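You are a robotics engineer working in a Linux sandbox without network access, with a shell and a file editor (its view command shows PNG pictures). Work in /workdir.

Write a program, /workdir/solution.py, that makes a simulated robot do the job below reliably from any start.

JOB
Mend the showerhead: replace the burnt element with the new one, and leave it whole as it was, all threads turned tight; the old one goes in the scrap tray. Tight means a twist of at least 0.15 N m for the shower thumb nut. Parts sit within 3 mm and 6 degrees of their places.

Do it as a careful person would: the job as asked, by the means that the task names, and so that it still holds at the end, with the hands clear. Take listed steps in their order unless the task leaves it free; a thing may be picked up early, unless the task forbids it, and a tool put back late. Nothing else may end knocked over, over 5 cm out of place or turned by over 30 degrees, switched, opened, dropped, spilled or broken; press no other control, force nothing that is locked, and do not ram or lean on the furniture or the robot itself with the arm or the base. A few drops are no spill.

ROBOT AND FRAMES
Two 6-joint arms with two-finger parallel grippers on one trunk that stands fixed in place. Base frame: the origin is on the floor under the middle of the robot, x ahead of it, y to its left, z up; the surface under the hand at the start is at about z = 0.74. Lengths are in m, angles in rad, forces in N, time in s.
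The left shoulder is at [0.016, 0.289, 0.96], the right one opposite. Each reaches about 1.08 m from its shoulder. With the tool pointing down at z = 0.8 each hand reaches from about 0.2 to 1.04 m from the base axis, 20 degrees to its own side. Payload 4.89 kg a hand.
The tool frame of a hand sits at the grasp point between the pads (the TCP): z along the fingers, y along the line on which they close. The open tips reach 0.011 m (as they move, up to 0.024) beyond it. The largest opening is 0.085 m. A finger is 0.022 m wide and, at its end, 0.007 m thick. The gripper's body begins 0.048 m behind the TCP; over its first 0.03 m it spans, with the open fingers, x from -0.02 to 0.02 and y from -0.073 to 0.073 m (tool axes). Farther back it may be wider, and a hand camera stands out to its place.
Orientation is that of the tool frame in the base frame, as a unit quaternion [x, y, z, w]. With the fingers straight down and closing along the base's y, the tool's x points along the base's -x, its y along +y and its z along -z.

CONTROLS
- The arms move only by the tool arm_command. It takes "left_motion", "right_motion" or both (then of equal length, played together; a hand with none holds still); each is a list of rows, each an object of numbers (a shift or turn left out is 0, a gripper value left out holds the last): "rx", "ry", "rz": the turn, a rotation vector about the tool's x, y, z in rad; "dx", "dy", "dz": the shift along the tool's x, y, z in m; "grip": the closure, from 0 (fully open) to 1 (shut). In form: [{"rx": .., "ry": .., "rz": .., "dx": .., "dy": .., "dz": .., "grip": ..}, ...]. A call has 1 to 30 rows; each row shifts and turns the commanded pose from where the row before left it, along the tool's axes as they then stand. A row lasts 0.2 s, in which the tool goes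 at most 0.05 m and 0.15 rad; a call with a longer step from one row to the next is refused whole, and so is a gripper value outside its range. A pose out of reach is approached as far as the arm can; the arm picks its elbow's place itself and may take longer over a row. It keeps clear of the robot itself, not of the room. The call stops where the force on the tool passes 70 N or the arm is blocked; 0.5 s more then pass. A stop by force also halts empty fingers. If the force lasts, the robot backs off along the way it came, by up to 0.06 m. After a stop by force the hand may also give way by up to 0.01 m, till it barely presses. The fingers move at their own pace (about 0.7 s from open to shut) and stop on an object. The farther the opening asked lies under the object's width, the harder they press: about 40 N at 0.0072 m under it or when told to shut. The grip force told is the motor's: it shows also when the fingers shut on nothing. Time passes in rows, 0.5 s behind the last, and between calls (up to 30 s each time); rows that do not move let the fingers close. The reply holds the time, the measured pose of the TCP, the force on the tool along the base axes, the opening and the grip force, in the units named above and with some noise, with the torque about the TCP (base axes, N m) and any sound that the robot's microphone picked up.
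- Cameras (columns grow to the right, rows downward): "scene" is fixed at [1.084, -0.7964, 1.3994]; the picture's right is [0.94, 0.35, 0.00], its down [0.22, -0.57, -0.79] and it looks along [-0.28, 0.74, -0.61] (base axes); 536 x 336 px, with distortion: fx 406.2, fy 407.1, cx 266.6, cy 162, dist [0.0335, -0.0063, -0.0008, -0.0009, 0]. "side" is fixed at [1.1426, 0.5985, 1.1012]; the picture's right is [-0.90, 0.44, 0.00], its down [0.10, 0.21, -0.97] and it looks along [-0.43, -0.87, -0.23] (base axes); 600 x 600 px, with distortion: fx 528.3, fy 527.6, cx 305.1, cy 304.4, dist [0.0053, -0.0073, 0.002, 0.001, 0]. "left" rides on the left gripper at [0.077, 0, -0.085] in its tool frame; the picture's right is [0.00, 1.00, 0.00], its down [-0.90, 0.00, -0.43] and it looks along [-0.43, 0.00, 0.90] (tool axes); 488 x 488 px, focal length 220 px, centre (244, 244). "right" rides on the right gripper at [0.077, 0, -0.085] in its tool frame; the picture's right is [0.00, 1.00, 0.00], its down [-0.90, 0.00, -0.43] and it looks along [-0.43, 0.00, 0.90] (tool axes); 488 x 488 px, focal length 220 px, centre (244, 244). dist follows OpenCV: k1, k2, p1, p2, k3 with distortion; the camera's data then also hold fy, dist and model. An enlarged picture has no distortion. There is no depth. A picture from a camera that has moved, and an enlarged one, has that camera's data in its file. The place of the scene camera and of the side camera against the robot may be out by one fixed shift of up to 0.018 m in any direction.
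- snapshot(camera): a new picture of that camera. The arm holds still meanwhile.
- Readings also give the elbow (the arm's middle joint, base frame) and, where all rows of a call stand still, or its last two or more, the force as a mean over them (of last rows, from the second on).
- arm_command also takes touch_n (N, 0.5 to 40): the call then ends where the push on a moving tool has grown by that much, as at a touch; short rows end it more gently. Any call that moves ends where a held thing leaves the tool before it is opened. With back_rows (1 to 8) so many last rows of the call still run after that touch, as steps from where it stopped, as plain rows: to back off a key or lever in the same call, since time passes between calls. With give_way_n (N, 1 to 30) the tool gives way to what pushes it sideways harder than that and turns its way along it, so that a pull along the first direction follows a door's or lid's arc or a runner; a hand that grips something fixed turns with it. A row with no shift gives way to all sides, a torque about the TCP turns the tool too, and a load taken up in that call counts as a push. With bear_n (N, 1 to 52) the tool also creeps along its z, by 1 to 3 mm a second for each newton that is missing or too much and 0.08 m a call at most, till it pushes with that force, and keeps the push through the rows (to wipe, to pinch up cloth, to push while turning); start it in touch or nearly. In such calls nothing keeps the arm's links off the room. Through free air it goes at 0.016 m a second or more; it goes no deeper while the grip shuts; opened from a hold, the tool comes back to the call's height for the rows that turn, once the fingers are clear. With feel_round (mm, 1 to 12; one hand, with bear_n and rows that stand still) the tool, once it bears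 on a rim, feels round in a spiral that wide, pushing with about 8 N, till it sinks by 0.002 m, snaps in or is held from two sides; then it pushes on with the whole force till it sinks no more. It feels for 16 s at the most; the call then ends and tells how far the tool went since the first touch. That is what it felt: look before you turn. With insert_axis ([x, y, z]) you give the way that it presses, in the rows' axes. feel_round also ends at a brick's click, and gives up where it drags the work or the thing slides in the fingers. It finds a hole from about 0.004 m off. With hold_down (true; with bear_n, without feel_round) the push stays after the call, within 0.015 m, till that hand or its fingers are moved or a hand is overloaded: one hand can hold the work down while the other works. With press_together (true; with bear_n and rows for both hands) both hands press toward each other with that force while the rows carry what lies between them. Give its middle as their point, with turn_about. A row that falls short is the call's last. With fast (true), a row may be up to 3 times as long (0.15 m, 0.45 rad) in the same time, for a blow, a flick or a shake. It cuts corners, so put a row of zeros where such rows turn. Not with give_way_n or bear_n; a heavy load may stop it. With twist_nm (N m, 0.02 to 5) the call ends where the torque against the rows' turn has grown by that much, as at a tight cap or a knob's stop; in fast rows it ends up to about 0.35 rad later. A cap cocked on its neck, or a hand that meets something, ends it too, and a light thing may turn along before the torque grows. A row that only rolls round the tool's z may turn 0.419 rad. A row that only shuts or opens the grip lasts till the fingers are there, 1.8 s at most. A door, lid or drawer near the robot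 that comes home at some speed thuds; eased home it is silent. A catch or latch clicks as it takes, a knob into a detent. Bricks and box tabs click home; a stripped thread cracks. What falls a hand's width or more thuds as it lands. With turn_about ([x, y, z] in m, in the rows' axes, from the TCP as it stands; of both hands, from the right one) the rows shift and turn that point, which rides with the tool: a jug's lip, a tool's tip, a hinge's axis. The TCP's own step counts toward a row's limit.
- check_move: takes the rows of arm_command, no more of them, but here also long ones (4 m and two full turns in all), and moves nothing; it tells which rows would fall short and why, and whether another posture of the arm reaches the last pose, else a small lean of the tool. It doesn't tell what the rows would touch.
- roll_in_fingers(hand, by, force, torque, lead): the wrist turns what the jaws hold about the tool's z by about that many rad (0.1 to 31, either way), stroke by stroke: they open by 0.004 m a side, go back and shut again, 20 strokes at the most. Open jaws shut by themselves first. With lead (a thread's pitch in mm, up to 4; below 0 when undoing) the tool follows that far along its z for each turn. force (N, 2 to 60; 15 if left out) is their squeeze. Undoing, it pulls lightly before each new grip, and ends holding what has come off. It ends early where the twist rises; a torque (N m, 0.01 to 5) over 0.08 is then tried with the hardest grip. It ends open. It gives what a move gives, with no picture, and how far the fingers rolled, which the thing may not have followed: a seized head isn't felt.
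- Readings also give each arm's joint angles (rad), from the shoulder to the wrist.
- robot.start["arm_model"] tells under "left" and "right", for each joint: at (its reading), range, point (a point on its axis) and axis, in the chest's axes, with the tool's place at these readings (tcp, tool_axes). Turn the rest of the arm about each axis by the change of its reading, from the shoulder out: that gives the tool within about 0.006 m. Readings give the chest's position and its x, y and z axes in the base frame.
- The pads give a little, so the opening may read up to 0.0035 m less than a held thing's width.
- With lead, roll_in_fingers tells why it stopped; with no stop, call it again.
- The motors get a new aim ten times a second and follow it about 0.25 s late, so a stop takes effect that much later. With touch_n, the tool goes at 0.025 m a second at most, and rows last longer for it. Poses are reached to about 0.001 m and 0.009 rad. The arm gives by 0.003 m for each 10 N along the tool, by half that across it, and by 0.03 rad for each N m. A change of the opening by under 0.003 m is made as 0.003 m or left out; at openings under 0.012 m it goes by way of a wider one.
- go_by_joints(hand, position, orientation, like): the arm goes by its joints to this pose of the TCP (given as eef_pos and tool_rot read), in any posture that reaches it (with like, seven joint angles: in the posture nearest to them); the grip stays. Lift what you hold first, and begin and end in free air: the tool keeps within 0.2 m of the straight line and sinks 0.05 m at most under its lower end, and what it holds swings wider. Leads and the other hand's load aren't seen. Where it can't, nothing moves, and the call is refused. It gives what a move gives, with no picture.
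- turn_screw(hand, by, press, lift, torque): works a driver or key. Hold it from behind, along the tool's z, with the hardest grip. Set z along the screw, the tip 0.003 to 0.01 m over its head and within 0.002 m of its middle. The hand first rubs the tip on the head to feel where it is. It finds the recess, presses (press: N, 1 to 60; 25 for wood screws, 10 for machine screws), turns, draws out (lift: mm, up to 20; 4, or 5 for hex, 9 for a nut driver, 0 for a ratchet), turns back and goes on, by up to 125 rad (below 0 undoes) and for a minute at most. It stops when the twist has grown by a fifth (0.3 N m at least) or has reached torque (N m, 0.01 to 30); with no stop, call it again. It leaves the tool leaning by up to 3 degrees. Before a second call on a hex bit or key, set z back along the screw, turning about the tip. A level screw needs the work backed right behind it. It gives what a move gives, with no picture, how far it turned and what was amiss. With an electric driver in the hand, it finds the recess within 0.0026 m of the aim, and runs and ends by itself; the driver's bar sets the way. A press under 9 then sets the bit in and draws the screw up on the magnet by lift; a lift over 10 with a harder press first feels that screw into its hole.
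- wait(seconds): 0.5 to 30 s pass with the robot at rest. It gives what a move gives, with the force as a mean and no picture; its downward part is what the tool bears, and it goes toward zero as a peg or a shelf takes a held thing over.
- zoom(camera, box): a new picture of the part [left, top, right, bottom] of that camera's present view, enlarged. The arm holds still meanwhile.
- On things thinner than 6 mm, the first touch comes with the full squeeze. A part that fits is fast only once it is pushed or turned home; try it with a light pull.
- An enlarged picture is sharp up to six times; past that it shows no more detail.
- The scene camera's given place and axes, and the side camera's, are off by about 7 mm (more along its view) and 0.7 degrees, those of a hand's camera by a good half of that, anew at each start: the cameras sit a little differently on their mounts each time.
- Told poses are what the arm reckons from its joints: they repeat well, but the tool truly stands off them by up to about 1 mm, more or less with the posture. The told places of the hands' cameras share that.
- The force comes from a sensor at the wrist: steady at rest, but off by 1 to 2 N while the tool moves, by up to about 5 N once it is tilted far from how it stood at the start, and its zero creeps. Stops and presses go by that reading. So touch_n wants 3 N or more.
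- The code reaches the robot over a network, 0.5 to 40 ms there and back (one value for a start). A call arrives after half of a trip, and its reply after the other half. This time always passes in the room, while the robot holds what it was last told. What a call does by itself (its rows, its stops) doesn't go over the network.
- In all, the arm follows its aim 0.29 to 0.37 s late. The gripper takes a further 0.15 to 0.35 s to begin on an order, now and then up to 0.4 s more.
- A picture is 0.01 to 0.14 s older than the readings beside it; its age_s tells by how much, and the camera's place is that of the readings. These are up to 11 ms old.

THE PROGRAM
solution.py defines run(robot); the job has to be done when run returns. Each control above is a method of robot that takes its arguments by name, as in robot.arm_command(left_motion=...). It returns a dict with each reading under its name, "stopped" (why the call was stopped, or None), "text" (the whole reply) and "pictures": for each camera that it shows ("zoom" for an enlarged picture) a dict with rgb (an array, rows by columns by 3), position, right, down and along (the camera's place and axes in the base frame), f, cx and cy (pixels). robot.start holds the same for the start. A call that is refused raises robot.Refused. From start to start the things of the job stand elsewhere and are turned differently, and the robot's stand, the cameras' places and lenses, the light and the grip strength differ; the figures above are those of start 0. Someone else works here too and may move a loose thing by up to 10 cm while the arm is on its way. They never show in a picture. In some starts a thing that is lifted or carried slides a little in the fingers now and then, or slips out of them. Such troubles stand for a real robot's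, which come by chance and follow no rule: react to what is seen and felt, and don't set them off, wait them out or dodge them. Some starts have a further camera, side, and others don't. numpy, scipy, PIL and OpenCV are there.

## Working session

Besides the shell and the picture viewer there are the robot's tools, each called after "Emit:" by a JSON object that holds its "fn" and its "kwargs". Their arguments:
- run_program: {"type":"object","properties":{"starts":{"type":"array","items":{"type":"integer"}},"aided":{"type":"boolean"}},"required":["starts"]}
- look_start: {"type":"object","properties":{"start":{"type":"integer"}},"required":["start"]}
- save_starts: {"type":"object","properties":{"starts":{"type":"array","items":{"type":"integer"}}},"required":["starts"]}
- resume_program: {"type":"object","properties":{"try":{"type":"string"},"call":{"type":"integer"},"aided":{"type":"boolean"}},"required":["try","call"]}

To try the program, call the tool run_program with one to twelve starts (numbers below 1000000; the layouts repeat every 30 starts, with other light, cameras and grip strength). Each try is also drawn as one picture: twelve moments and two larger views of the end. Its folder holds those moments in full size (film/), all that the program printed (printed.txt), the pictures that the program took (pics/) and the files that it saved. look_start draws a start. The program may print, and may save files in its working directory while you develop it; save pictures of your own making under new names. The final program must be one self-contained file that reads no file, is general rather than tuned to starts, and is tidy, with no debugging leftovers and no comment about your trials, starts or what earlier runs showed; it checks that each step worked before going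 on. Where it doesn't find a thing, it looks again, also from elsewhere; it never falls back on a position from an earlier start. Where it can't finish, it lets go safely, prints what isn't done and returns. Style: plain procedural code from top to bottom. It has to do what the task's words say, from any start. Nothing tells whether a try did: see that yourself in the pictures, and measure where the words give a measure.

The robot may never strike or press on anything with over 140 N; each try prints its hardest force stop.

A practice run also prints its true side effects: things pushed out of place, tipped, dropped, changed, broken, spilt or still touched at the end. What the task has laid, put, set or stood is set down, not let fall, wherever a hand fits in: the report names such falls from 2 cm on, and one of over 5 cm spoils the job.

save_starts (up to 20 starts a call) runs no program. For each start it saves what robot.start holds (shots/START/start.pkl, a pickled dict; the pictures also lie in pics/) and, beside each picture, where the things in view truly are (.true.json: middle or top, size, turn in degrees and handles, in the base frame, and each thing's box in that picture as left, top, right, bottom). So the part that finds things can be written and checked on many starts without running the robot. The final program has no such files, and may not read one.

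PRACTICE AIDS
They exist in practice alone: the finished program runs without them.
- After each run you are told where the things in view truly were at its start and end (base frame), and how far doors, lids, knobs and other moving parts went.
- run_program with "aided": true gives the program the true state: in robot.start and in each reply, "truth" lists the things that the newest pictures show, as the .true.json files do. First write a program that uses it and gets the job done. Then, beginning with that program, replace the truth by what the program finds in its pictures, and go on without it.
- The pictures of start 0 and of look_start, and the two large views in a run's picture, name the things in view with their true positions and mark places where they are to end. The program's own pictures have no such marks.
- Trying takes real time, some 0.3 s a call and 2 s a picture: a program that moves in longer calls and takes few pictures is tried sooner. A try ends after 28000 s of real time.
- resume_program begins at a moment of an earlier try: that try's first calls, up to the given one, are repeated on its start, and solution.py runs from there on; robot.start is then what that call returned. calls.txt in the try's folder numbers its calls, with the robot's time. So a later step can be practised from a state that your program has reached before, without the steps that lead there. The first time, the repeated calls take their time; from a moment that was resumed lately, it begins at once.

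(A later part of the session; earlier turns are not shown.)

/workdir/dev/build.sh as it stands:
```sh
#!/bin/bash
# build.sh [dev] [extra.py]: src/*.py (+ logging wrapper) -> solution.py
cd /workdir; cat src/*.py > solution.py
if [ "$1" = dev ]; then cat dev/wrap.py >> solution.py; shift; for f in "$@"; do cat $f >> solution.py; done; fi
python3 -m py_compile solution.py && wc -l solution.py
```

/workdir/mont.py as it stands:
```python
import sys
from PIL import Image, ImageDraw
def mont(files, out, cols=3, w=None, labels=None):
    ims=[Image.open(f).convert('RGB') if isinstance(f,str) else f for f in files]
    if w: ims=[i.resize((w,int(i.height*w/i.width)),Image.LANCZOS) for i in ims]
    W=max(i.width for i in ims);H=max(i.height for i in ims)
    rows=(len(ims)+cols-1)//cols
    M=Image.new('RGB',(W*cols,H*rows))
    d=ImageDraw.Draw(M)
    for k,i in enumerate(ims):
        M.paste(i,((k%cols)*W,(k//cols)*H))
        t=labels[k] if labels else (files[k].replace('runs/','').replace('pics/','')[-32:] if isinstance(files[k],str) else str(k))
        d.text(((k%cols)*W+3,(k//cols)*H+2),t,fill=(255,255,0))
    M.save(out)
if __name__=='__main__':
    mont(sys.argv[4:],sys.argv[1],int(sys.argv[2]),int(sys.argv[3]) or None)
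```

```bash
cd /workdir && cat src/f_hand.py src/g_steps.py
```

```text
# ---------------------------------------------------------------- handling a part

def opening_for(name):
    return SHAPES[name]['width'] + 0.018


def stance_for(job, hand, name, foot, axes):
    """The yaw and lean with which to take a part: along its axis, or leaning out if it is far away."""
    middle, tilt = middle_yaw(job, hand), np.arccos(min(axes[2, 2], 1.0))
    if tilt > 0.08:
        heading = wrapped(np.arctan2(axes[1, 2], axes[0, 2]) - middle, 2 * np.pi)
        return middle + np.clip(heading, 0.1 - SWING, SWING - 0.1), tilt
    if span_from(hand, foot) > REACH:
        return middle + 0.15 - SWING, np.clip((span_from(hand, foot) - REACH) / 0.2 + 0.1, 0.25, 0.7)
    if 'element' not in name:
        return SIDEWAYS, 0.0
    shown = [yaw_of(axes) + k * np.pi / 6 for k in range(-12, 13) if k % 6 in (0, 1, 5)]   # its plate stays in sight
    return min((yaw for yaw in shown if abs(yaw - middle) < SWING),
               key=lambda yaw: abs(abs(yaw) - 1.9) + 0.3 * (yaw > 0) + abs(wrapped(yaw - yaw_of(axes), np.pi))), 0.0


def grasp(job, hand, name, foot, axes, home, stance=None):
    """Close the fingers on a part.  home is where to put it if things go wrong; None is on the spot."""
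    shape = SHAPES[name]
    yaw, lean = stance or stance_for(job, hand, name, foot, axes)
    tool = tool_axes([0, 0, 0, yaw, lean])
    skew = tool[:, 0] @ axes[:, 2]
    tips = foot + axes[:, 2] * (shape['tips'] + 0.011 * abs(skew)) + 0.02 * skew * tool[:, 0] * [1, 1, 0]
    tcp = tips - tool[:, 2] * tip_reach(shape['width'])
    move(job, hand, opening_for(name))
    travel(job, hand, tcp, yaw, max(clear_height(job), tcp[2] + 0.02), lean)
    over = tcp[2] + shape['height'] - shape['tips'] + 0.002 + 0.03 * abs(lean)
    move(job, hand, shifted(job['aim'][hand], z=min(over - job['aim'][hand][2], 0)))
    if lower(job, hand, tcp[2], step=0.005) > tcp[2] + 0.002 and lower(job, hand, tcp[2]) > tcp[2] + 0.002:
        raise Trouble(f'the fingers met something on their way to the {name}')
    idle = dict(idle_push=push_of(job, hand), idle_twist=job['now'][hand + '_moment'][2])
    move(job, hand, shape.get('squeeze', 0.0))
    job['held'] = dict(idle, hand=hand, name=name, home=home, lean=np.arcsin(skew).round(1),
                       foot=(foot - pose(job, hand)[0]) @ tool * [1, 0, 1], axes=tool.T @ axes)
    check_hold(job, hand)


def held_pose(job):
    """Foot and axes of the held part, by where it is thought to sit in the fingers."""
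    held = job['held']
    tcp, tool = pose(job, held['hand'])
    return tcp + tool @ held['foot'], tool @ held['axes']


def tcp_for(job, foot, yaw, lean=0.0):
    """Where the TCP must be for the held part's foot to come to that place."""
    return foot - tool_axes([0, 0, 0, yaw, lean]) @ job['held']['foot']


def measure_held(job):
    """See how the part sits in the fingers.  Gives how far that is from what was thought."""
    held = job['held']
    before, axes = held_pose(job)
    span, slack = (0.002, SQUASHED) if 'squeeze' in SHAPES[held['name']] else (0.01, IN_HAND)
    found = measure(job, held['hand'], held['name'], before, axes, span, slack)
    if not found:
        raise Trouble(f"the {held['name']} is not seen in the fingers as it was taken")
    tcp, tool = pose(job, held['hand'])
    held['foot'], held['axes'] = (found[0] - tcp) @ tool, tool.T @ found[1]
    return np.linalg.norm(found[0] - before)


def release(job, hand):
    name, job['held'] = job['held']['name'], None
    move(job, hand, opening_for(name))
    rise(job, hand)


def set_down(job, spot, yaw=SIDEWAYS):
    """Stand the held part on a spot."""
    hand, name, lean = job['held']['hand'], job['held']['name'], job['held']['lean']
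    tcp = tcp_for(job, spot, yaw, lean)
    travel(job, hand, tcp, yaw, lean=lean)
    move(job, hand, shifted(job['aim'][hand], z=tcp[2] + 0.018 - job['aim'][hand][2]))
    if lower(job, hand, tcp[2] - 0.004) > tcp[2] + 0.003:
        lower(job, hand, tcp[2] - 0.004)
    job['places'][name] = np.r_[held_pose(job)[0][:2], spot[2]]
    release(job, hand)


def look_past_held(job, hand, place):
    """Carry the part to where the camera is over a place and sees it beside the part."""
    travel(job, hand, place - [0.0, 0.052 + SHAPES[job['held']['name']]['radius'], 0.0])


def put_back(job):
    """After a trouble: set down what is held, open the fingers and lift both hands clear."""
    for _ in range(2):
        try:
            if job['held'] and job['held']['home'] is not None:
                home, job['held']['home'] = job['held']['home'], None
                set_down(job, home)
            if job['held']:
                move(job, job['held']['hand'], measured_aim(job, job['held']['hand']))
                release(job, job['held']['hand'])
            for hand in BASES:
                if gap_of(job, hand) < 0.03:
                    move(job, hand, 0.045)
                rise(job, hand)
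            return
        except Trouble as trouble:
            print('while letting go:', trouble)


# ---------------------------------------------------------------- the nut on its thread

def grip_nut(job, foot_z, yaw):
    """Take hold of the nut, whose foot is at that height on the rod, with the wrist at that yaw."""
    if not job['held']:
        grasp(job, 'right', 'nut', np.r_[job['places']['body'][:2], foot_z], np.eye(3), None, (yaw, 0.0))
        return
    held, job['held'], aim = job['held'], None, job['aim']['right']
    eased = np.r_[aim[:2], pose(job, 'right')[0][2], aim[3:]]
    move(job, 'right', eased, 0.039, np.r_[aim[:2], foot_z + held['foot'][2], yaw, 0.0], 0.0)
    job['held'] = held
    check_hold(job, 'right')


def stroke(job, turn):
    """Press on the gripped nut and turn it; a positive turn undoes it.  Tells whether it met its seat."""
    press(job, 8)
    goal = shifted(job['aim']['right'], z=turn * LEAD, yaw=turn)
    return move(job, 'right', goal) if turn > 0 else move(job, 'right', goal, roll=0.1, twist_nm=0.1)


def on_thread(job):
    """Pull lightly at the gripped nut.  Tells whether the weight of the showerhead comes with it."""
    aim = job['aim']['right']
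    eased = np.r_[aim[:2], pose(job, 'right')[0][2], aim[3:]]
    move(job, 'right', shifted(eased, z=0.0035), step=0.003)
    caught = job['held']['idle_push'] - push_of(job, 'right') > 2.7
    if caught:
        move(job, 'right', eased, step=0.002)
    return caught


def undo_nut(job):
    """Unscrew the nut, stroke by stroke, until it comes free."""
    yaw = middle_yaw(job, 'right') - SWING
    for count in range(10):
        grip_nut(job, seat_of(job, 'nut')[2] + min(count * 2 * SWING * LEAD, THREAD), yaw)
        stroke(job, 2 * SWING)
        if (count + 1) * 2 * SWING * LEAD > THREAD and not on_thread(job):
            return
    raise Trouble('the nut does not come off')


def start_nut(job):
    """Give the nut, which rests on the rod's tip, its first turn.  Tells whether the thread has taken it."""
    home, job['held']['home'] = job['held']['home'], None
    stroke(job, -2 * SWING)
    if not on_thread(job):
        job['held']['home'] = home
    return job['held']['home'] is None


def tighten_nut(job):
    """Run the nut down to its seat, then tighten it while pressing so that the body stays put."""
    find_body(job)
    yaw = middle_yaw(job, 'right') + SWING
    for count in range(1, 9):
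        grip_nut(job, seat_of(job, 'nut')[2] + max(THREAD - count * 2 * SWING * LEAD, 0.0), yaw)
        if stroke(job, -2 * SWING):
            break
    else:
        raise Trouble('the nut does not run down the thread')
    if job['aim']['right'][3] < yaw - 2 * SWING + 0.3:
        grip_nut(job, seat_of(job, 'nut')[2], yaw)
    for count in range(40):
        press(job, 18 + count / 3)
        move(job, 'right', shifted(job['aim']['right'], yaw=-0.007))
        if job['now']['right_moment'][2] - job['held']['idle_twist'] > TIGHT:
            press(job, 0)
            release(job, 'right')
            return
    raise Trouble('the nut does not get tight')


# ---------------------------------------------------------------- the steps

def draw_near(job):
    """Lift the showerhead a little toward the robot, by its nut, if it stands too far away to be worked on."""
    foot = find_body(job)[0]
    too_far = span_from('right', foot) - REACH
    if too_far > 0:
        way = np.r_[BASES['right'] - foot[:2], 0] / span_from('right', foot) * (too_far + 0.012)
        grasp(job, 'right', 'nut', seat_of(job, 'nut'), np.eye(3), None)
        gripping = job['aim']['right']
        move(job, 'right', shifted(gripping, z=0.008), shifted(gripping, *way[:2], z=0.008), step=0.005)
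        lower(job, 'right', gripping[2] - 0.002, step=0.002)
        release(job, 'right')
        job['places']['body'] = foot + way
        if span_from('right', find_body(job)[0]) > REACH:
            raise Trouble('the showerhead is out of reach')


def feel_nut(job):
    """The height of the nut's top, felt with the shut fingers."""
    top = seat_of(job, 'nut')[2] + SHAPES['nut']['height'] + tip_reach(0.0)
    move(job, 'right', 0.0)
    travel(job, 'right', job['places']['body'], z=top + 0.02)
    lower(job, 'right', top - 0.015)
    touch = lower(job, 'right', top - 0.015, step=0.002)
    if touch < top - 0.012:
        raise Trouble('the fingers did not meet the nut')
    move(job, 'right', shifted(job['aim']['right'], z=0.012), 0.085)
    return touch - tip_reach(0.0)


def calibrate(job):
    """Measure the board's level by touch, then the right camera's place by the rose's holes."""
    draw_near(job)
    job['level'] = feel_nut(job) - SHAPES['nut']['seat'] - SHAPES['nut']['height']
    foot = np.r_[job['places']['body'][:2], job['level'] + SHAPES['rose']['seat']]
    axes, sightings = np.eye(3), []
    for shift, yaw, height in ((0, -2.4, 0.155), (0, 0.8, 0.155), (0.08, SIDEWAYS, 0.21), (0, SIDEWAYS, 0.155)):
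        travel(job, 'right', foot - [shift / 4, shift, 0], yaw, job['level'] + height)
        view = look_at(job, 'right', foot + HOLES[0, 2] * UP, 0.062)
        _, turn, share, pairs = fit_rose(view, 'rose', foot, axes, 0.02, LOOSELY)
        if share < 0.45:
            raise Trouble("the rose's holes are not seen")
        axes = spin(yaw_of(turn))
        sightings.append((view['picture'], *pairs))
    fix, foot, miss = camera_fix(sightings, foot, axes)
    if miss > 1.2:
        raise Trouble('the views of the rose do not agree')
    job['fix']['right'], job['calibrated'] = fix, True
    job['places']['body'] = np.r_[foot[:2], job['level']]


def lift(job):
    """Raise the part just taken; from now on its old place tells nothing."""
    hand, name = job['held']['hand'], job['held']['name']
    job['places'].pop(name, None)
    job['fitted'] = [other for other in job['fitted'] if other != name]
    rise(job, hand, step=0.015)


def within_reach(job, name):
    """Find a loose part and see to it that it stands on the board in the right hand's reach."""
    for _ in range(3):
        foot, axes = find_loose(job, 'right', name)
        if span_from('right', foot) <= REACH:
            return foot, axes
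        stance = stance_for(job, 'right', name, foot, axes)
        grasp(job, 'right', name, foot, axes, free_spot(job, name), stance)
        lift(job)
        set_down(job, job['held']['home'])
    raise Trouble(f'the {name} stays out of reach')


def take_off(job, name):
    """Take the topmost part off the rod and stand it on the board, or in the tray if it is scrap."""
    spot = free_spot(job, name)
    found = find_on_rod(job, name)
    if found:
        if name == 'nut':
            undo_nut(job)
            job['held']['home'] = spot
        else:
            grasp(job, 'right', name, *found, spot)
        lift(job)
        if name == 'burnt element' and span_from('right', job['tray']) < REACH:
            lay_in_tray(job)
            return
        set_down(job, spot)
    find_loose(job, 'right', name)


def lower_onto_rod(job, name, nudge):
    """Thread the held part onto the rod.  Tells whether it went down to its seat; the nut only to the tip."""
    held = job['held']
    look_past_held(job, 'right', job['places']['body'])
    measure_held(job)
    body = measure_body(job, job['places']['body'], 0.012)
    if not body:
        raise Trouble('the showerhead is not where it was')
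    yaw = middle_yaw(job, 'right') + SWING if name == 'nut' else SIDEWAYS
    for _ in range(3):
        if name == 'new element':
            turn = yaw_of(body[1]) - yaw_of(held_pose(job)[1])
            yaw = SIDEWAYS + wrapped(job['aim']['right'][3] + turn - SIDEWAYS, np.pi)
        travel(job, 'right', tcp_for(job, body[0], yaw) + spin(yaw) @ [nudge, 0, 0], yaw)
        if measure_held(job) < 0.0008:
            break
    if held_pose(job)[1][2, 2] < np.cos(SHAPES[name]['play']):
        raise Trouble(f'the {name} has tilted in the fingers')
    z = seat_of(job, name)[2] + THREAD * (name == 'nut') + held['foot'][2]
    return lower(job, 'right', z - 0.004) < z + 0.002 or lower(job, 'right', z - 0.004) < z + 0.002


def put_on(job, name):
    """Take a part from the board and fit it on the rod."""
    if name in COVERS and name not in job['places'] and find_on_rod(job, name):
        return
    foot, axes = within_reach(job, name)
    grasp(job, 'right', name, foot, axes, foot)
    lift(job)
    if not any(lower_onto_rod(job, name, nudge) and (name != 'nut' or start_nut(job)) for nudge in (0, 0.0015, -0.0015)):
        raise Trouble(f'the {name} does not go onto the rod')
    release(job, 'right')
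    if name != 'nut' and not find_on_rod(job, name):
        raise Trouble(f'the {name} is not seen on its seat')


def lay_in_tray(job):
    hand = job['held']['hand']
    look_past_held(job, hand, job['tray'])
    tray = read_tray(look_round(job, hand), job['level'])
    if tray is None or span_from(hand, tray) > REACH + 0.01:
        raise Trouble('the scrap tray is not where it was')
    job['tray'] = tray
    set_down(job, tray + UP * TRAY_FLOOR)


def scrap(job):
    """See that the burnt element is in the tray; if it is not, the left hand takes it there."""
    name = 'burnt element'
    if np.linalg.norm(job['places'][name] - job['tray']) > 0.04:
        foot, axes = find_loose(job, 'left', name)
        travel(job, 'left', foot, -SIDEWAYS)
        again = measure(job, 'left', name, foot, axes, 0.02, STANDING)
        if not again:
            raise Trouble(f'the {name} is not where it was')
        foot = (foot + again[0]) / 2
        grasp(job, 'left', name, foot, axes, foot)
        lift(job)
        lay_in_tray(job)


def check_whole(job):
    if not find_on_rod(job, 'nut') or abs(feel_nut(job) - seat_of(job, 'nut')[2] - SHAPES['nut']['height']) > 0.0015:
        raise Trouble('the nut does not stand as high as it did')


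def begin(robot):
    job = dict(robot=robot, now=dict(robot.start), level=BOARD_LEVEL, calibrated=False, held=None, tray=None,
               places={}, fitted=['burnt element'] + COVERS, aim={}, cameras={}, fix={})
    for hand in BASES:
        tcp, tool = pose(job, hand)
        view = make_view(robot.start['pictures'][hand], np.zeros(6))
        job['cameras'][hand] = dict(view, eye=(view['eye'] - tcp) @ tool, axes=tool.T @ view['axes'])
        job['aim'][hand], job['fix'][hand] = measured_aim(job, hand), np.zeros(6)
    return job


def attempt(job, step, *arguments):
    """Try a step a few times.  Tells whether it was done."""
    for _ in range(4):
        try:
            step(job, *arguments)
            return True
        except Trouble as trouble:
            print('trouble:', trouble)
            put_back(job)
    return False


def run(robot):
    job = begin(robot)
    steps = [('measure the showerhead', calibrate), ('find the scrap tray', find_tray)]
    steps += [(f'take off the {name}', take_off, name) for name in job['fitted'][::-1]]
    steps += [(f'fit the {name}', put_on, name) for name in ['new element'] + COVERS]
    steps += [('tighten the nut', tighten_nut), ('check that it is whole', check_whole),
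              ('scrap the burnt element', scrap)]
    while steps and attempt(job, *steps[0][1:]):
        print('done:', steps.pop(0)[0])
    for hand in BASES:
        attempt(job, rest, hand)
    if steps:
        print('not done:', '; '.join(step[0] for step in steps))
```

```bash
cd /workdir && cat dev/wrap.py dev/x_slip.py dev/show.py dev/vis.py
```

```text
# ================= development logging (not part of the final program)
import pickle as _pickle, time as _time, io as _io
from PIL import Image as _Image
np.set_printoptions(precision=1, suppress=True, linewidth=200)
_LOG, _FITS, _TRUE, _J = [], [], {}, {}
_NAMES = {'body': 'showerhead body', 'new element': 'new element', 'burnt element': 'burnt element', 'chamber': 'heating chamber',
          'spreader': 'water spreader', 'rose': 'spray rose', 'washer': 'red sealing washer', 'nut': 'shower thumb nut'}
def _say(*a):
    _LOG.append('%6.1f ' % _J['job']['now']['time_s'] + ' '.join(str(x) for x in a))
_call, _run, _begin, _print = call, run, begin, print
def print(*a):
    _say('##', *a)
    if not str(a[0]).startswith('done'): _print('[%.0f]' % _J['job']['now']['time_s'], *a)
def begin(robot):
    _J['job'] = _begin(robot); return _J['job']
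def call(job, control, **a):
    job['now'].pop('truth', None)
    r = _call(job, control, **a); _J['n'] = _J.get('n', 0) + 1
    if control in ('zoom', 'snapshot'):
        _TRUE.clear()
        for t in r.get('truth') or []: _TRUE[t['name']] = t
        pic = r['pictures']['zoom' if control == 'zoom' else a['camera']]
        _FITS.append(dict(n=_J['n'], control=control, pic={k: v for k, v in picture_view(job, a['camera'], pic)['picture'].items() if k != 'rgb'}, truth=dict(_TRUE), hand=a['camera'],
                          fix=job['fix'][a['camera']], pose=pose(job, a['camera']), gap=gap_of(job, a['camera']), level=job['level'], fits=[]))
    else:
        h = a.get('hand') or ('left' if 'left_motion' in a else 'right')
        extra = [l for l in r['text'].split('\n') if l and not l.startswith(('left_', 'right_', 'chest', 'time_s', 'right joints', 'left joints'))]
        m = measured_aim(job, h)
        _say('c%d' % _J['n'], control[:3], len(a.get(h + '_motion', [])), *[k for k in a if k in ('touch_n', 'twist_nm')], h[0], m[:3] * 1e3, np.degrees(m[3:]), 'F', np.array(r[h + '_contact_force']),
             'Mz', r[h + '_moment'][2], 'gap', r[h + '_finger_gap'], 'f', r[h + '_finger_force'], *[e[:170] for e in extra])
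    return r
def _fit(f):
    def g(view, name, foot, axes, span, slack, *a):
        t0 = _time.process_time(); r = f(view, name, foot, axes, span, slack, *a)
        t = _TRUE.get(_NAMES.get(name)); e = ''
        if t and name != 'body': e = 'err %s yaw %.0f tilt %s' % ((r[0] - np.r_[t['centre'][:2], t['foot_top_z'][0]]) * 1e3, t['yaw'], t.get('tilt'))
        _FITS[-1]['fits'].append(dict(name=name, guess=(foot, axes), span=span, slack=slack, result=r[:3]))
        _say('c%d   fit' % _J['n'], name, 'q %.2f' % r[2], r[0] * 1e3, 'moved', (r[0] - foot) * 1e3, 'yaw %.1f tilt %.1f' % (np.degrees(yaw_of(r[1])), np.degrees(np.arccos(min(1, r[1][2, 2])))), e, 't %.1f' % (_time.process_time() - t0))
        return r
    return g
fit_outline, fit_rose = _fit(fit_outline), _fit(fit_rose)
_camera_fix = camera_fix
def camera_fix(*a):
    r = _camera_fix(*a); _say('   fix', r[0] * 1e3, r[1] * 1e3, 'rms %.2f' % r[2], 'level %.4f' % _J['job']['level']); return r
def run(robot):
    try:
        _run(robot)
    finally:
        open('log.txt', 'w').write('\n'.join(_LOG) + '\n'); _pickle.dump(_FITS, open('fits.pkl', 'wb'))
        _print('end at', _J['job']['now']['time_s'], 'calls', _J.get('n'))

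def _run(robot):
    job = begin(robot); name = 'new element'
    def truth():
        call(job, 'snapshot', camera='right'); return _TRUE.get(name)
    t = [x for x in robot.start['truth'] if x['name'] == name][0]
    for k in range(9):
        if t is None or t['tilt'] > 20: _print('ends', t and (t['centre'], t['tilt'])); break
        foot = np.r_[t['centre'][:2], .748]; axes = spin(np.radians(t['yaw']))
        if k == 0: home = foot
        try:
            yaw = min([np.radians(t['yaw']) + j * np.pi / 2 for j in range(-4, 5)], key=lambda y: abs(y + .8))
            grasp(job, 'right', name, foot, axes, yaw, foot)
            rise(job, 'right'); t = truth(); f, a = held_pose(job)
            d1 = (np.r_[t['centre'][:2], t['foot_top_z'][0]] - f) * 1e3, t['tilt']
            travel(job, 'right', foot + [0.0, -0.12, 0], yaw); travel(job, 'right', home, yaw); t = truth(); f, a = held_pose(job)
            d2 = (np.r_[t['centre'][:2], t['foot_top_z'][0]] - f) * 1e3, t['tilt']
            if max(np.abs(d1[0]).max(), np.abs(d2[0]).max()) > 1.6 or d2[1] > 1: _print(k, 'slid', *d1, *d2)
            set_down(job, home)
        except Trouble as e:
            _print(k, '%.1f' % job['now']['time_s'], str(e)[:40], job['now']['stopped'] and job['now']['stopped'][:16], pose(job, 'right')[0] * 1e3, 'thud' in job['now']['text'])
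            job['held'] = None; move(job, 'right', 0.05); rise(job, 'right'); travel(job, 'right', foot, z=.95)
            t = truth(); _print('   lies', t and ((np.array(t['centre']) - foot) * 1e3, t['tilt']))
        t = truth()
    move(job, 'right', 0.05); rest(job, 'right')
from vis import *
# show.py run n n n ... [run n n ...]
ims=[];lab=[]
for a in sys.argv[1:]:
    if '_' in a: F={e['n']:e for e in fits_of(a)}; continue
    e=F[int(a)]; v=view_of(e)
    if e['fits']:
        f=e['fits'][-1]; ims.append(overlay(v,f['name'],*f['result'][:2])); lab.append(f"{e['run']} {a} {f['name']} q{f['result'][2]:.2f}")
    else: ims.append(Image.fromarray(v['picture']['rgb'])); lab.append(a)
mont(ims,'m.png',4,0,lab)
import pickle, json, time, sys
from PIL import Image
from mont import mont
import glob
for _f in sorted(glob.glob('/workdir/src/*.py')): exec(compile(open(_f).read(), _f, 'exec'))
np.set_printoptions(precision=4,suppress=True,linewidth=170)
def load(f):
    p=json.load(open(f+'.json')); p={k:(np.array(v) if isinstance(v,list) else v) for k,v in p.items()}
    p['rgb']=np.array(Image.open(f+'.png').convert('RGB')); return p
def overlay(view,name,foot,axes,scale=1):
    im=cv2.resize(view['picture']['rgb'],None,fx=scale,fy=scale,interpolation=cv2.INTER_CUBIC)
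    if name=='rose': P=HOLES
    else:
        sh=SHAPES[name]; E=sh['keys'] if name=='nut' else np.r_[sh['rings'],sh.get('keys',np.zeros((0,6)))]
        P,_=visible_edges(view,name,E,foot,axes)
    for u in project(view,P@axes.T+foot): cv2.circle(im,tuple(int(q) for q in (u+0.5)*scale),1,(0,255,0),-1)
    return Image.fromarray(im)
def yawof(a): return np.degrees(np.arctan2(a[1,0],a[0,0]))
def tiltof(a): return np.degrees(np.arccos(min(1,a[2,2])))
import os
def fits_of(run):
    F=pickle.load(open(f'/workdir/runs/{run}/fits.pkl','rb'))
    files=sorted(f for f in glob.glob(f'/workdir/runs/{run}/pics/*.png') if not os.path.basename(f).startswith('000_'))
    files.sort(key=lambda f:int(os.path.basename(f).split('_')[0]))
    assert len(files)==len(F),(len(files),len(F))
    for e,f in zip(F,files): e['file']=f; e['run']=run
    return F
def view_of(e):
    pic=dict(e['pic'],rgb=np.array(Image.open(e['file']).convert('RGB')))
    return make_view(pic,e['fix'],[finger_blocker(*e['pose'],e['gap'])])
```

```bash
cd /workdir && dev/build.sh dev && ls runs | tail -20
```

```text
1138 solution.py
014_start2
014_start3
014_start4
014_start5
014_start6
014_start7
014_start8
014_start9
015_start10
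015_start11
015_start31
015_start33
015_start34
015_start35
015_start37
015_start38
015_start39
015_start40
015_start41
015_start8
```

Emit:
{"fn": "run_program", "kwargs": {"starts": [1,2,3,4,5,6,7,8,9,10,12,19], "aided": true}}

```text
start 1: the program ran to its end; ended at 617 s after 407 calls; force stops 0; side effects: none; picture: runs/016_start1/film.png
truly, at the start (base frame, m): showerhead body middle [0.867, -0.155, 0.802], turned 110.0 degrees; new element middle [0.647, -0.348, 0.764], turned -20.0 degrees; spray rose middle [0.88, -0.19, 0.814], turned 110.0 degrees; red sealing washer middle [0.88, -0.19, 0.848], turned 110.0 degrees; shower thumb nut middle [0.88, -0.19, 0.859], turned 110.0 degrees; shower scrap top [0.695, 0.154, 0.752], turned 89.0 degrees; showerhead leaflet middle [0.503, -0.15, 0.873], turned 90.0 degrees; scrap tray middle [0.695, 0.154, 0.759], turned 89.0 degrees
truly, at the end (base frame, m): showerhead body middle [0.869, -0.156, 0.802], turned 109.0 degrees; new element middle [0.882, -0.192, 0.794], turned 109.0 degrees; spray rose middle [0.882, -0.191, 0.814], turned 110.0 degrees; red sealing washer middle [0.881, -0.191, 0.848], turned 111.0 degrees; shower thumb nut middle [0.881, -0.191, 0.859], turned -99.0 degrees; burnt element middle [0.696, 0.154, 0.768], turned -91.0 degrees; shower scrap top [0.695, 0.154, 0.752], turned 89.0 degrees; showerhead leaflet middle [0.503, -0.15, 0.873], turned 90.0 degrees
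end at 617.3 calls 407

start 2: the program ran to its end; ended at 715 s after 464 calls; force stops 0; side effects: none; picture: runs/016_start2/film.png
truly, at the start (base frame, m): showerhead body middle [0.769, -0.102, 0.802], turned 76.0 degrees; new element middle [0.745, -0.263, 0.764], turned 64.0 degrees; spray rose middle [0.76, -0.138, 0.814], turned 76.0 degrees; red sealing washer middle [0.76, -0.138, 0.848], turned 76.0 degrees; shower thumb nut middle [0.76, -0.138, 0.859], turned 76.0 degrees; shower scrap top [0.704, 0.242, 0.752], turned 90.0 degrees; showerhead leaflet middle [0.501, -0.075, 0.873], turned 91.0 degrees; scrap tray middle [0.704, 0.242, 0.759], turned 90.0 degrees; repair board middle [0.787, -0.049, 0.744], turned 90.0 degrees
truly, at the end (base frame, m): showerhead body middle [0.768, -0.102, 0.802], turned 81.0 degrees; new element middle [0.763, -0.138, 0.794], turned 82.0 degrees; spray rose middle [0.763, -0.139, 0.814], turned 81.0 degrees; red sealing washer middle [0.763, -0.14, 0.848], turned 68.0 degrees; shower thumb nut middle [0.762, -0.139, 0.859], turned -142.0 degrees; burnt element middle [0.697, 0.242, 0.768], turned 90.0 degrees; shower scrap top [0.705, 0.242, 0.752], turned 90.0 degrees
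[418] trouble: the washer is not between the fingers
[619] trouble: the nut does not get tight
end at 714.8 calls 464

start 3: the program ran to its end; ended at 758 s after 494 calls; force stops 0; side effects: none; picture: runs/016_start3/film.png
truly, at the start (base frame, m): showerhead body middle [0.863, -0.161, 0.802], turned 95.0 degrees; new element middle [0.754, -0.134, 0.764], turned -29.0 degrees; spray rose middle [0.866, -0.197, 0.814], turned 95.0 degrees; red sealing washer middle [0.866, -0.197, 0.848], turned 95.0 degrees; shower thumb nut middle [0.866, -0.197, 0.859], turned 95.0 degrees; shower scrap top [0.693, 0.203, 0.752], turned 90.0 degrees; showerhead leaflet middle [0.501, -0.085, 0.873], turned 89.0 degrees; scrap tray middle [0.693, 0.203, 0.759], turned 90.0 degrees; repair board middle [0.776, -0.087, 0.744], turned 90.0 degrees
truly, at the end (base frame, m): showerhead body middle [0.864, -0.161, 0.802], turned 97.0 degrees; new element middle [0.868, -0.197, 0.794], turned 96.0 degrees; spray rose middle [0.869, -0.198, 0.814], turned 97.0 degrees; red sealing washer middle [0.868, -0.198, 0.848], turned 115.0 degrees; shower thumb nut middle [0.869, -0.197, 0.859], turned -120.0 degrees; burnt element middle [0.694, 0.204, 0.768], turned 91.0 degrees; shower scrap top [0.694, 0.203, 0.752], turned 90.0 degrees
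[405] trouble: the washer is not between the fingers
[427] trouble: the right hand was stopped in row 1 (right hand): the held thing left the tool; the commanded pose is now the measured one
[448] trouble: the washer is not between the fingers
[668] trouble: the nut does not get tight
end at 757.8 calls 494

start 4: the program ran to its end; ended at 745 s after 477 calls; force stops 0; side effects: none; picture: runs/016_start4/film.png
truly, at the start (base frame, m): showerhead body middle [0.73, -0.12, 0.802], turned 127.0 degrees; new element middle [0.737, -0.311, 0.764], turned -59.0 degrees; spray rose middle [0.753, -0.149, 0.814], turned 127.0 degrees; red sealing washer middle [0.753, -0.149, 0.848], turned 127.0 degrees; shower thumb nut middle [0.753, -0.149, 0.859], turned 127.0 degrees; shower scrap top [0.702, 0.143, 0.752], turned 89.0 degrees; scrap tray middle [0.702, 0.143, 0.759], turned 89.0 degrees; showerhead leaflet middle [0.503, -0.15, 0.873], turned 90.0 degrees
truly, at the end (base frame, m): showerhead body middle [0.733, -0.118, 0.802], turned 127.0 degrees; new element middle [0.755, -0.146, 0.794], turned 127.0 degrees; spray rose middle [0.755, -0.146, 0.814], turned 123.0 degrees; red sealing washer middle [0.755, -0.146, 0.848], turned 104.0 degrees; shower thumb nut middle [0.755, -0.147, 0.859], turned -93.0 degrees; burnt element middle [0.703, 0.145, 0.768], turned -91.0 degrees; shower scrap top [0.702, 0.144, 0.752], turned 89.0 degrees; showerhead leaflet middle [0.503, -0.15, 0.873], turned 90.0 degrees
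[402] trouble: the rose is not between the fingers
[467] trouble: the washer is not seen in the fingers as it was taken
end at 745.0 calls 477

start 5: the program ran to its end; ended at 694 s after 451 calls; force stops 0; side effects: none; picture: runs/016_start5/film.png
truly, at the start (base frame, m): showerhead body middle [0.768, -0.226, 0.802], turned 117.0 degrees; new element middle [0.713, -0.387, 0.764], turned -58.0 degrees; spray rose middle [0.785, -0.259, 0.814], turned 117.0 degrees; red sealing washer middle [0.785, -0.259, 0.848], turned 117.0 degrees; shower thumb nut middle [0.785, -0.259, 0.859], turned 117.0 degrees; shower scrap top [0.737, 0.055, 0.752], turned 91.0 degrees; showerhead leaflet middle [0.547, -0.217, 0.873], turned 91.0 degrees; scrap tray middle [0.737, 0.055, 0.759], turned 91.0 degrees
truly, at the end (base frame, m): showerhead body middle [0.769, -0.226, 0.802], turned 116.0 degrees; new element middle [0.785, -0.259, 0.794], turned 117.0 degrees; spray rose middle [0.784, -0.259, 0.814], turned 111.0 degrees; red sealing washer middle [0.785, -0.259, 0.848], turned 110.0 degrees; shower thumb nut middle [0.785, -0.259, 0.859], turned -102.0 degrees; burnt element middle [0.737, 0.056, 0.768], turned -90.0 degrees; shower scrap top [0.737, 0.055, 0.752], turned 91.0 degrees; showerhead leaflet middle [0.547, -0.217, 0.873], turned 91.0 degrees
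[388] trouble: the rose is not between the fingers
[410] trouble: the rose is not between the fingers
end at 693.5 calls 451

start 6: the program ran to its end; ended at 680 s after 430 calls; force stops 0; side effects: none; picture: runs/016_start6/film.png
truly, at the start (base frame, m): showerhead body middle [0.867, -0.078, 0.802], turned 114.0 degrees; new element middle [0.747, -0.158, 0.764], turned -106.0 degrees; spray rose middle [0.882, -0.111, 0.814], turned 114.0 degrees; red sealing washer middle [0.882, -0.111, 0.848], turned 114.0 degrees; shower thumb nut middle [0.882, -0.111, 0.859], turned 114.0 degrees; shower scrap top [0.693, 0.198, 0.752], turned 91.0 degrees; showerhead leaflet middle [0.5, -0.099, 0.873], turned 90.0 degrees; scrap tray middle [0.693, 0.198, 0.759], turned 91.0 degrees
truly, at the end (base frame, m): showerhead body middle [0.868, -0.078, 0.802], turned 114.0 degrees; new element middle [0.883, -0.112, 0.794], turned -66.0 degrees; spray rose middle [0.883, -0.112, 0.814], turned 157.0 degrees; red sealing washer middle [0.882, -0.112, 0.848], turned 157.0 degrees; shower thumb nut middle [0.883, -0.112, 0.859], turned -94.0 degrees; burnt element middle [0.695, 0.195, 0.768], turned -61.0 degrees; shower scrap top [0.693, 0.198, 0.752], turned 91.0 degrees
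end at 679.5 calls 430

start 7: the program ran to its end; ended at 640 s after 421 calls; force stops 0; side effects: none; picture: runs/016_start7/film.png
truly, at the start (base frame, m): showerhead body middle [0.803, -0.143, 0.802], turned 107.0 degrees; new element middle [0.864, -0.402, 0.764], turned -154.0 degrees; spray rose middle [0.814, -0.178, 0.814], turned 107.0 degrees; red sealing washer middle [0.814, -0.178, 0.848], turned 107.0 degrees; shower thumb nut middle [0.814, -0.178, 0.859], turned 107.0 degrees; shower scrap top [0.739, 0.099, 0.752], turned 91.0 degrees; showerhead leaflet middle [0.553, -0.2, 0.873], turned 90.0 degrees; repair board middle [0.828, -0.19, 0.744], turned 91.0 degrees; scrap tray middle [0.739, 0.099, 0.759], turned 91.0 degrees
truly, at the end (base frame, m): showerhead body middle [0.805, -0.143, 0.802], turned 107.0 degrees; new element middle [0.816, -0.179, 0.794], turned -74.0 degrees; spray rose middle [0.815, -0.179, 0.814], turned 111.0 degrees; red sealing washer middle [0.816, -0.179, 0.848], turned 109.0 degrees; shower thumb nut middle [0.815, -0.179, 0.859], turned -112.0 degrees; burnt element middle [0.739, 0.099, 0.768], turned -92.0 degrees; shower scrap top [0.739, 0.099, 0.752], turned 91.0 degrees; showerhead leaflet middle [0.553, -0.2, 0.873], turned 90.0 degrees
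end at 639.5 calls 421

start 8: the program ran to its end; ended at 768 s after 515 calls; force stops 0; side effects: none; picture: runs/016_start8/film.png
truly, at the start (base frame, m): showerhead body middle [0.852, -0.162, 0.802], turned 66.0 degrees; new element middle [0.719, -0.24, 0.764], turned 81.0 degrees; spray rose middle [0.837, -0.196, 0.814], turned 66.0 degrees; red sealing washer middle [0.837, -0.196, 0.848], turned 66.0 degrees; shower thumb nut middle [0.837, -0.196, 0.859], turned 66.0 degrees; shower scrap top [0.696, 0.038, 0.752], turned 90.0 degrees; showerhead leaflet middle [0.503, -0.25, 0.873], turned 90.0 degrees; scrap tray middle [0.696, 0.038, 0.759], turned 90.0 degrees; repair board middle [0.781, -0.252, 0.744], turned 90.0 degrees
truly, at the end (base frame, m): showerhead body middle [0.856, -0.162, 0.802], turned 63.0 degrees; new element middle [0.84, -0.196, 0.794], turned 64.0 degrees; spray rose middle [0.838, -0.195, 0.814], turned 65.0 degrees; red sealing washer middle [0.839, -0.195, 0.848], turned 66.0 degrees; shower thumb nut middle [0.839, -0.195, 0.859], turned -144.0 degrees; burnt element middle [0.696, 0.039, 0.768], turned 91.0 degrees; shower scrap top [0.697, 0.038, 0.752], turned 90.0 degrees; showerhead leaflet middle [0.503, -0.25, 0.873], turned 90.0 degrees
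[296] trouble: the new element is not between the fingers
[431] trouble: the spreader does not go onto the rod
[478] trouble: the rose is not between the fingers
end at 767.7 calls 515

start 9: the program ran to its end; ended at 662 s after 445 calls; force stops 0; side effects: none; picture: runs/016_start9/film.png
truly, at the start (base frame, m): showerhead body middle [0.746, -0.085, 0.802], turned 121.0 degrees; new element middle [0.705, -0.31, 0.764], turned -128.0 degrees; spray rose middle [0.765, -0.116, 0.814], turned 121.0 degrees; red sealing washer middle [0.765, -0.116, 0.848], turned 121.0 degrees; shower thumb nut middle [0.765, -0.116, 0.859], turned 121.0 degrees; shower scrap top [0.694, 0.157, 0.752], turned 91.0 degrees; showerhead leaflet middle [0.5, -0.175, 0.873], turned 89.0 degrees; repair board middle [0.786, -0.131, 0.744], turned 91.0 degrees; scrap tray middle [0.694, 0.157, 0.759], turned 91.0 degrees
truly, at the end (base frame, m): showerhead body middle [0.75, -0.082, 0.802], turned 120.0 degrees; new element middle [0.769, -0.114, 0.794], turned -60.0 degrees; spray rose middle [0.769, -0.114, 0.814], turned 120.0 degrees; red sealing washer middle [0.768, -0.115, 0.848], turned 111.0 degrees; shower thumb nut middle [0.768, -0.114, 0.859], turned -102.0 degrees; burnt element middle [0.694, 0.157, 0.768], turned -92.0 degrees; shower scrap top [0.695, 0.158, 0.752], turned 91.0 degrees; showerhead leaflet middle [0.5, -0.175, 0.873], turned 89.0 degrees
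[415] trouble: the washer is not between the fingers
[608] trouble: the nut does not get tight
end at 662.2 calls 445

start 10: the program ran to its end; ended at 648 s after 423 calls; force stops 0; side effects: none; picture: runs/016_start10/film.png
truly, at the start (base frame, m): showerhead body middle [0.855, -0.443, 0.802], turned 84.0 degrees; new element middle [0.73, -0.453, 0.764], turned 116.0 degrees; spray rose middle [0.851, -0.48, 0.814], turned 84.0 degrees; red sealing washer middle [0.851, -0.48, 0.848], turned 84.0 degrees; shower thumb nut middle [0.851, -0.48, 0.859], turned 84.0 degrees; shower scrap top [0.735, 0.04, 0.752], turned 90.0 degrees; showerhead leaflet middle [0.553, -0.25, 0.873], turned 90.0 degrees; scrap tray middle [0.735, 0.04, 0.759], turned 90.0 degrees; repair board middle [0.82, -0.25, 0.744], turned 90.0 degrees
truly, at the end (base frame, m): showerhead body middle [0.855, -0.444, 0.802], turned 84.0 degrees; new element middle [0.852, -0.48, 0.794], turned -98.0 degrees; spray rose middle [0.852, -0.481, 0.814], turned 82.0 degrees; red sealing washer middle [0.851, -0.481, 0.848], turned 77.0 degrees; shower thumb nut middle [0.851, -0.481, 0.859], turned -129.0 degrees; burnt element middle [0.735, 0.04, 0.768], turned 90.0 degrees; shower scrap top [0.735, 0.04, 0.752], turned 90.0 degrees; showerhead leaflet middle [0.553, -0.25, 0.873], turned 90.0 degrees
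[414] trouble: the washer is not between the fingers
end at 648.2 calls 423

start 12: the program ran to its end; ended at 760 s after 506 calls; force stops 0; side effects: none; picture: runs/016_start12/film.png
truly, at the start (base frame, m): showerhead body middle [0.884, -0.11, 0.802], turned 125.0 degrees; new element middle [0.83, -0.35, 0.764], turned -57.0 degrees; spray rose middle [0.906, -0.141, 0.814], turned 125.0 degrees; red sealing washer middle [0.906, -0.141, 0.848], turned 125.0 degrees; shower thumb nut middle [0.906, -0.141, 0.859], turned 125.0 degrees; shower scrap top [0.74, 0.11, 0.752], turned 90.0 degrees; showerhead leaflet middle [0.55, -0.219, 0.873], turned 91.0 degrees; scrap tray middle [0.74, 0.11, 0.759], turned 90.0 degrees
truly, at the end (base frame, m): showerhead body middle [0.859, -0.119, 0.802], turned 130.0 degrees; new element middle [0.882, -0.146, 0.794], turned 131.0 degrees; spray rose middle [0.883, -0.147, 0.814], turned 129.0 degrees; red sealing washer middle [0.883, -0.146, 0.848], turned 121.0 degrees; shower thumb nut middle [0.883, -0.147, 0.859], turned -96.0 degrees; burnt element middle [0.74, 0.11, 0.768], turned -91.0 degrees; shower scrap top [0.74, 0.111, 0.752], turned 90.0 degrees; showerhead leaflet middle [0.55, -0.219, 0.873], turned 91.0 degrees
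[443] trouble: the right hand was stopped in row 1 (right hand): the held thing left the tool; the commanded pose is now the measured one
[454] trouble: the right hand was stopped in row 1 (right hand): the held thing left the tool; the commanded pose is now the measured one
[672] trouble: the nut does not get tight
end at 760.3 calls 506

start 19: the program ran to its end; ended at 631 s after 426 calls; force stops 0; side effects: none; picture: runs/016_start19/film.png
truly, at the start (base frame, m): showerhead body middle [0.754, -0.12, 0.802], turned 68.0 degrees; new element middle [0.667, -0.271, 0.764], turned 71.0 degrees; spray rose middle [0.741, -0.154, 0.814], turned 68.0 degrees; red sealing washer middle [0.741, -0.154, 0.848], turned 68.0 degrees; shower thumb nut middle [0.741, -0.154, 0.859], turned 68.0 degrees; shower scrap top [0.692, 0.215, 0.752], turned 91.0 degrees; scrap tray middle [0.692, 0.215, 0.759], turned 91.0 degrees; showerhead leaflet middle [0.503, -0.05, 0.873], turned 90.0 degrees; repair board middle [0.783, -0.073, 0.744], turned 91.0 degrees
truly, at the end (base frame, m): showerhead body middle [0.754, -0.122, 0.802], turned 68.0 degrees; new element middle [0.741, -0.156, 0.794], turned 70.0 degrees; spray rose middle [0.741, -0.157, 0.814], turned 68.0 degrees; red sealing washer middle [0.741, -0.157, 0.848], turned 68.0 degrees; shower thumb nut middle [0.741, -0.156, 0.859], turned -142.0 degrees; burnt element middle [0.693, 0.219, 0.768], turned 90.0 degrees; shower scrap top [0.692, 0.215, 0.752], turned 91.0 degrees
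end at 630.9 calls 426
```

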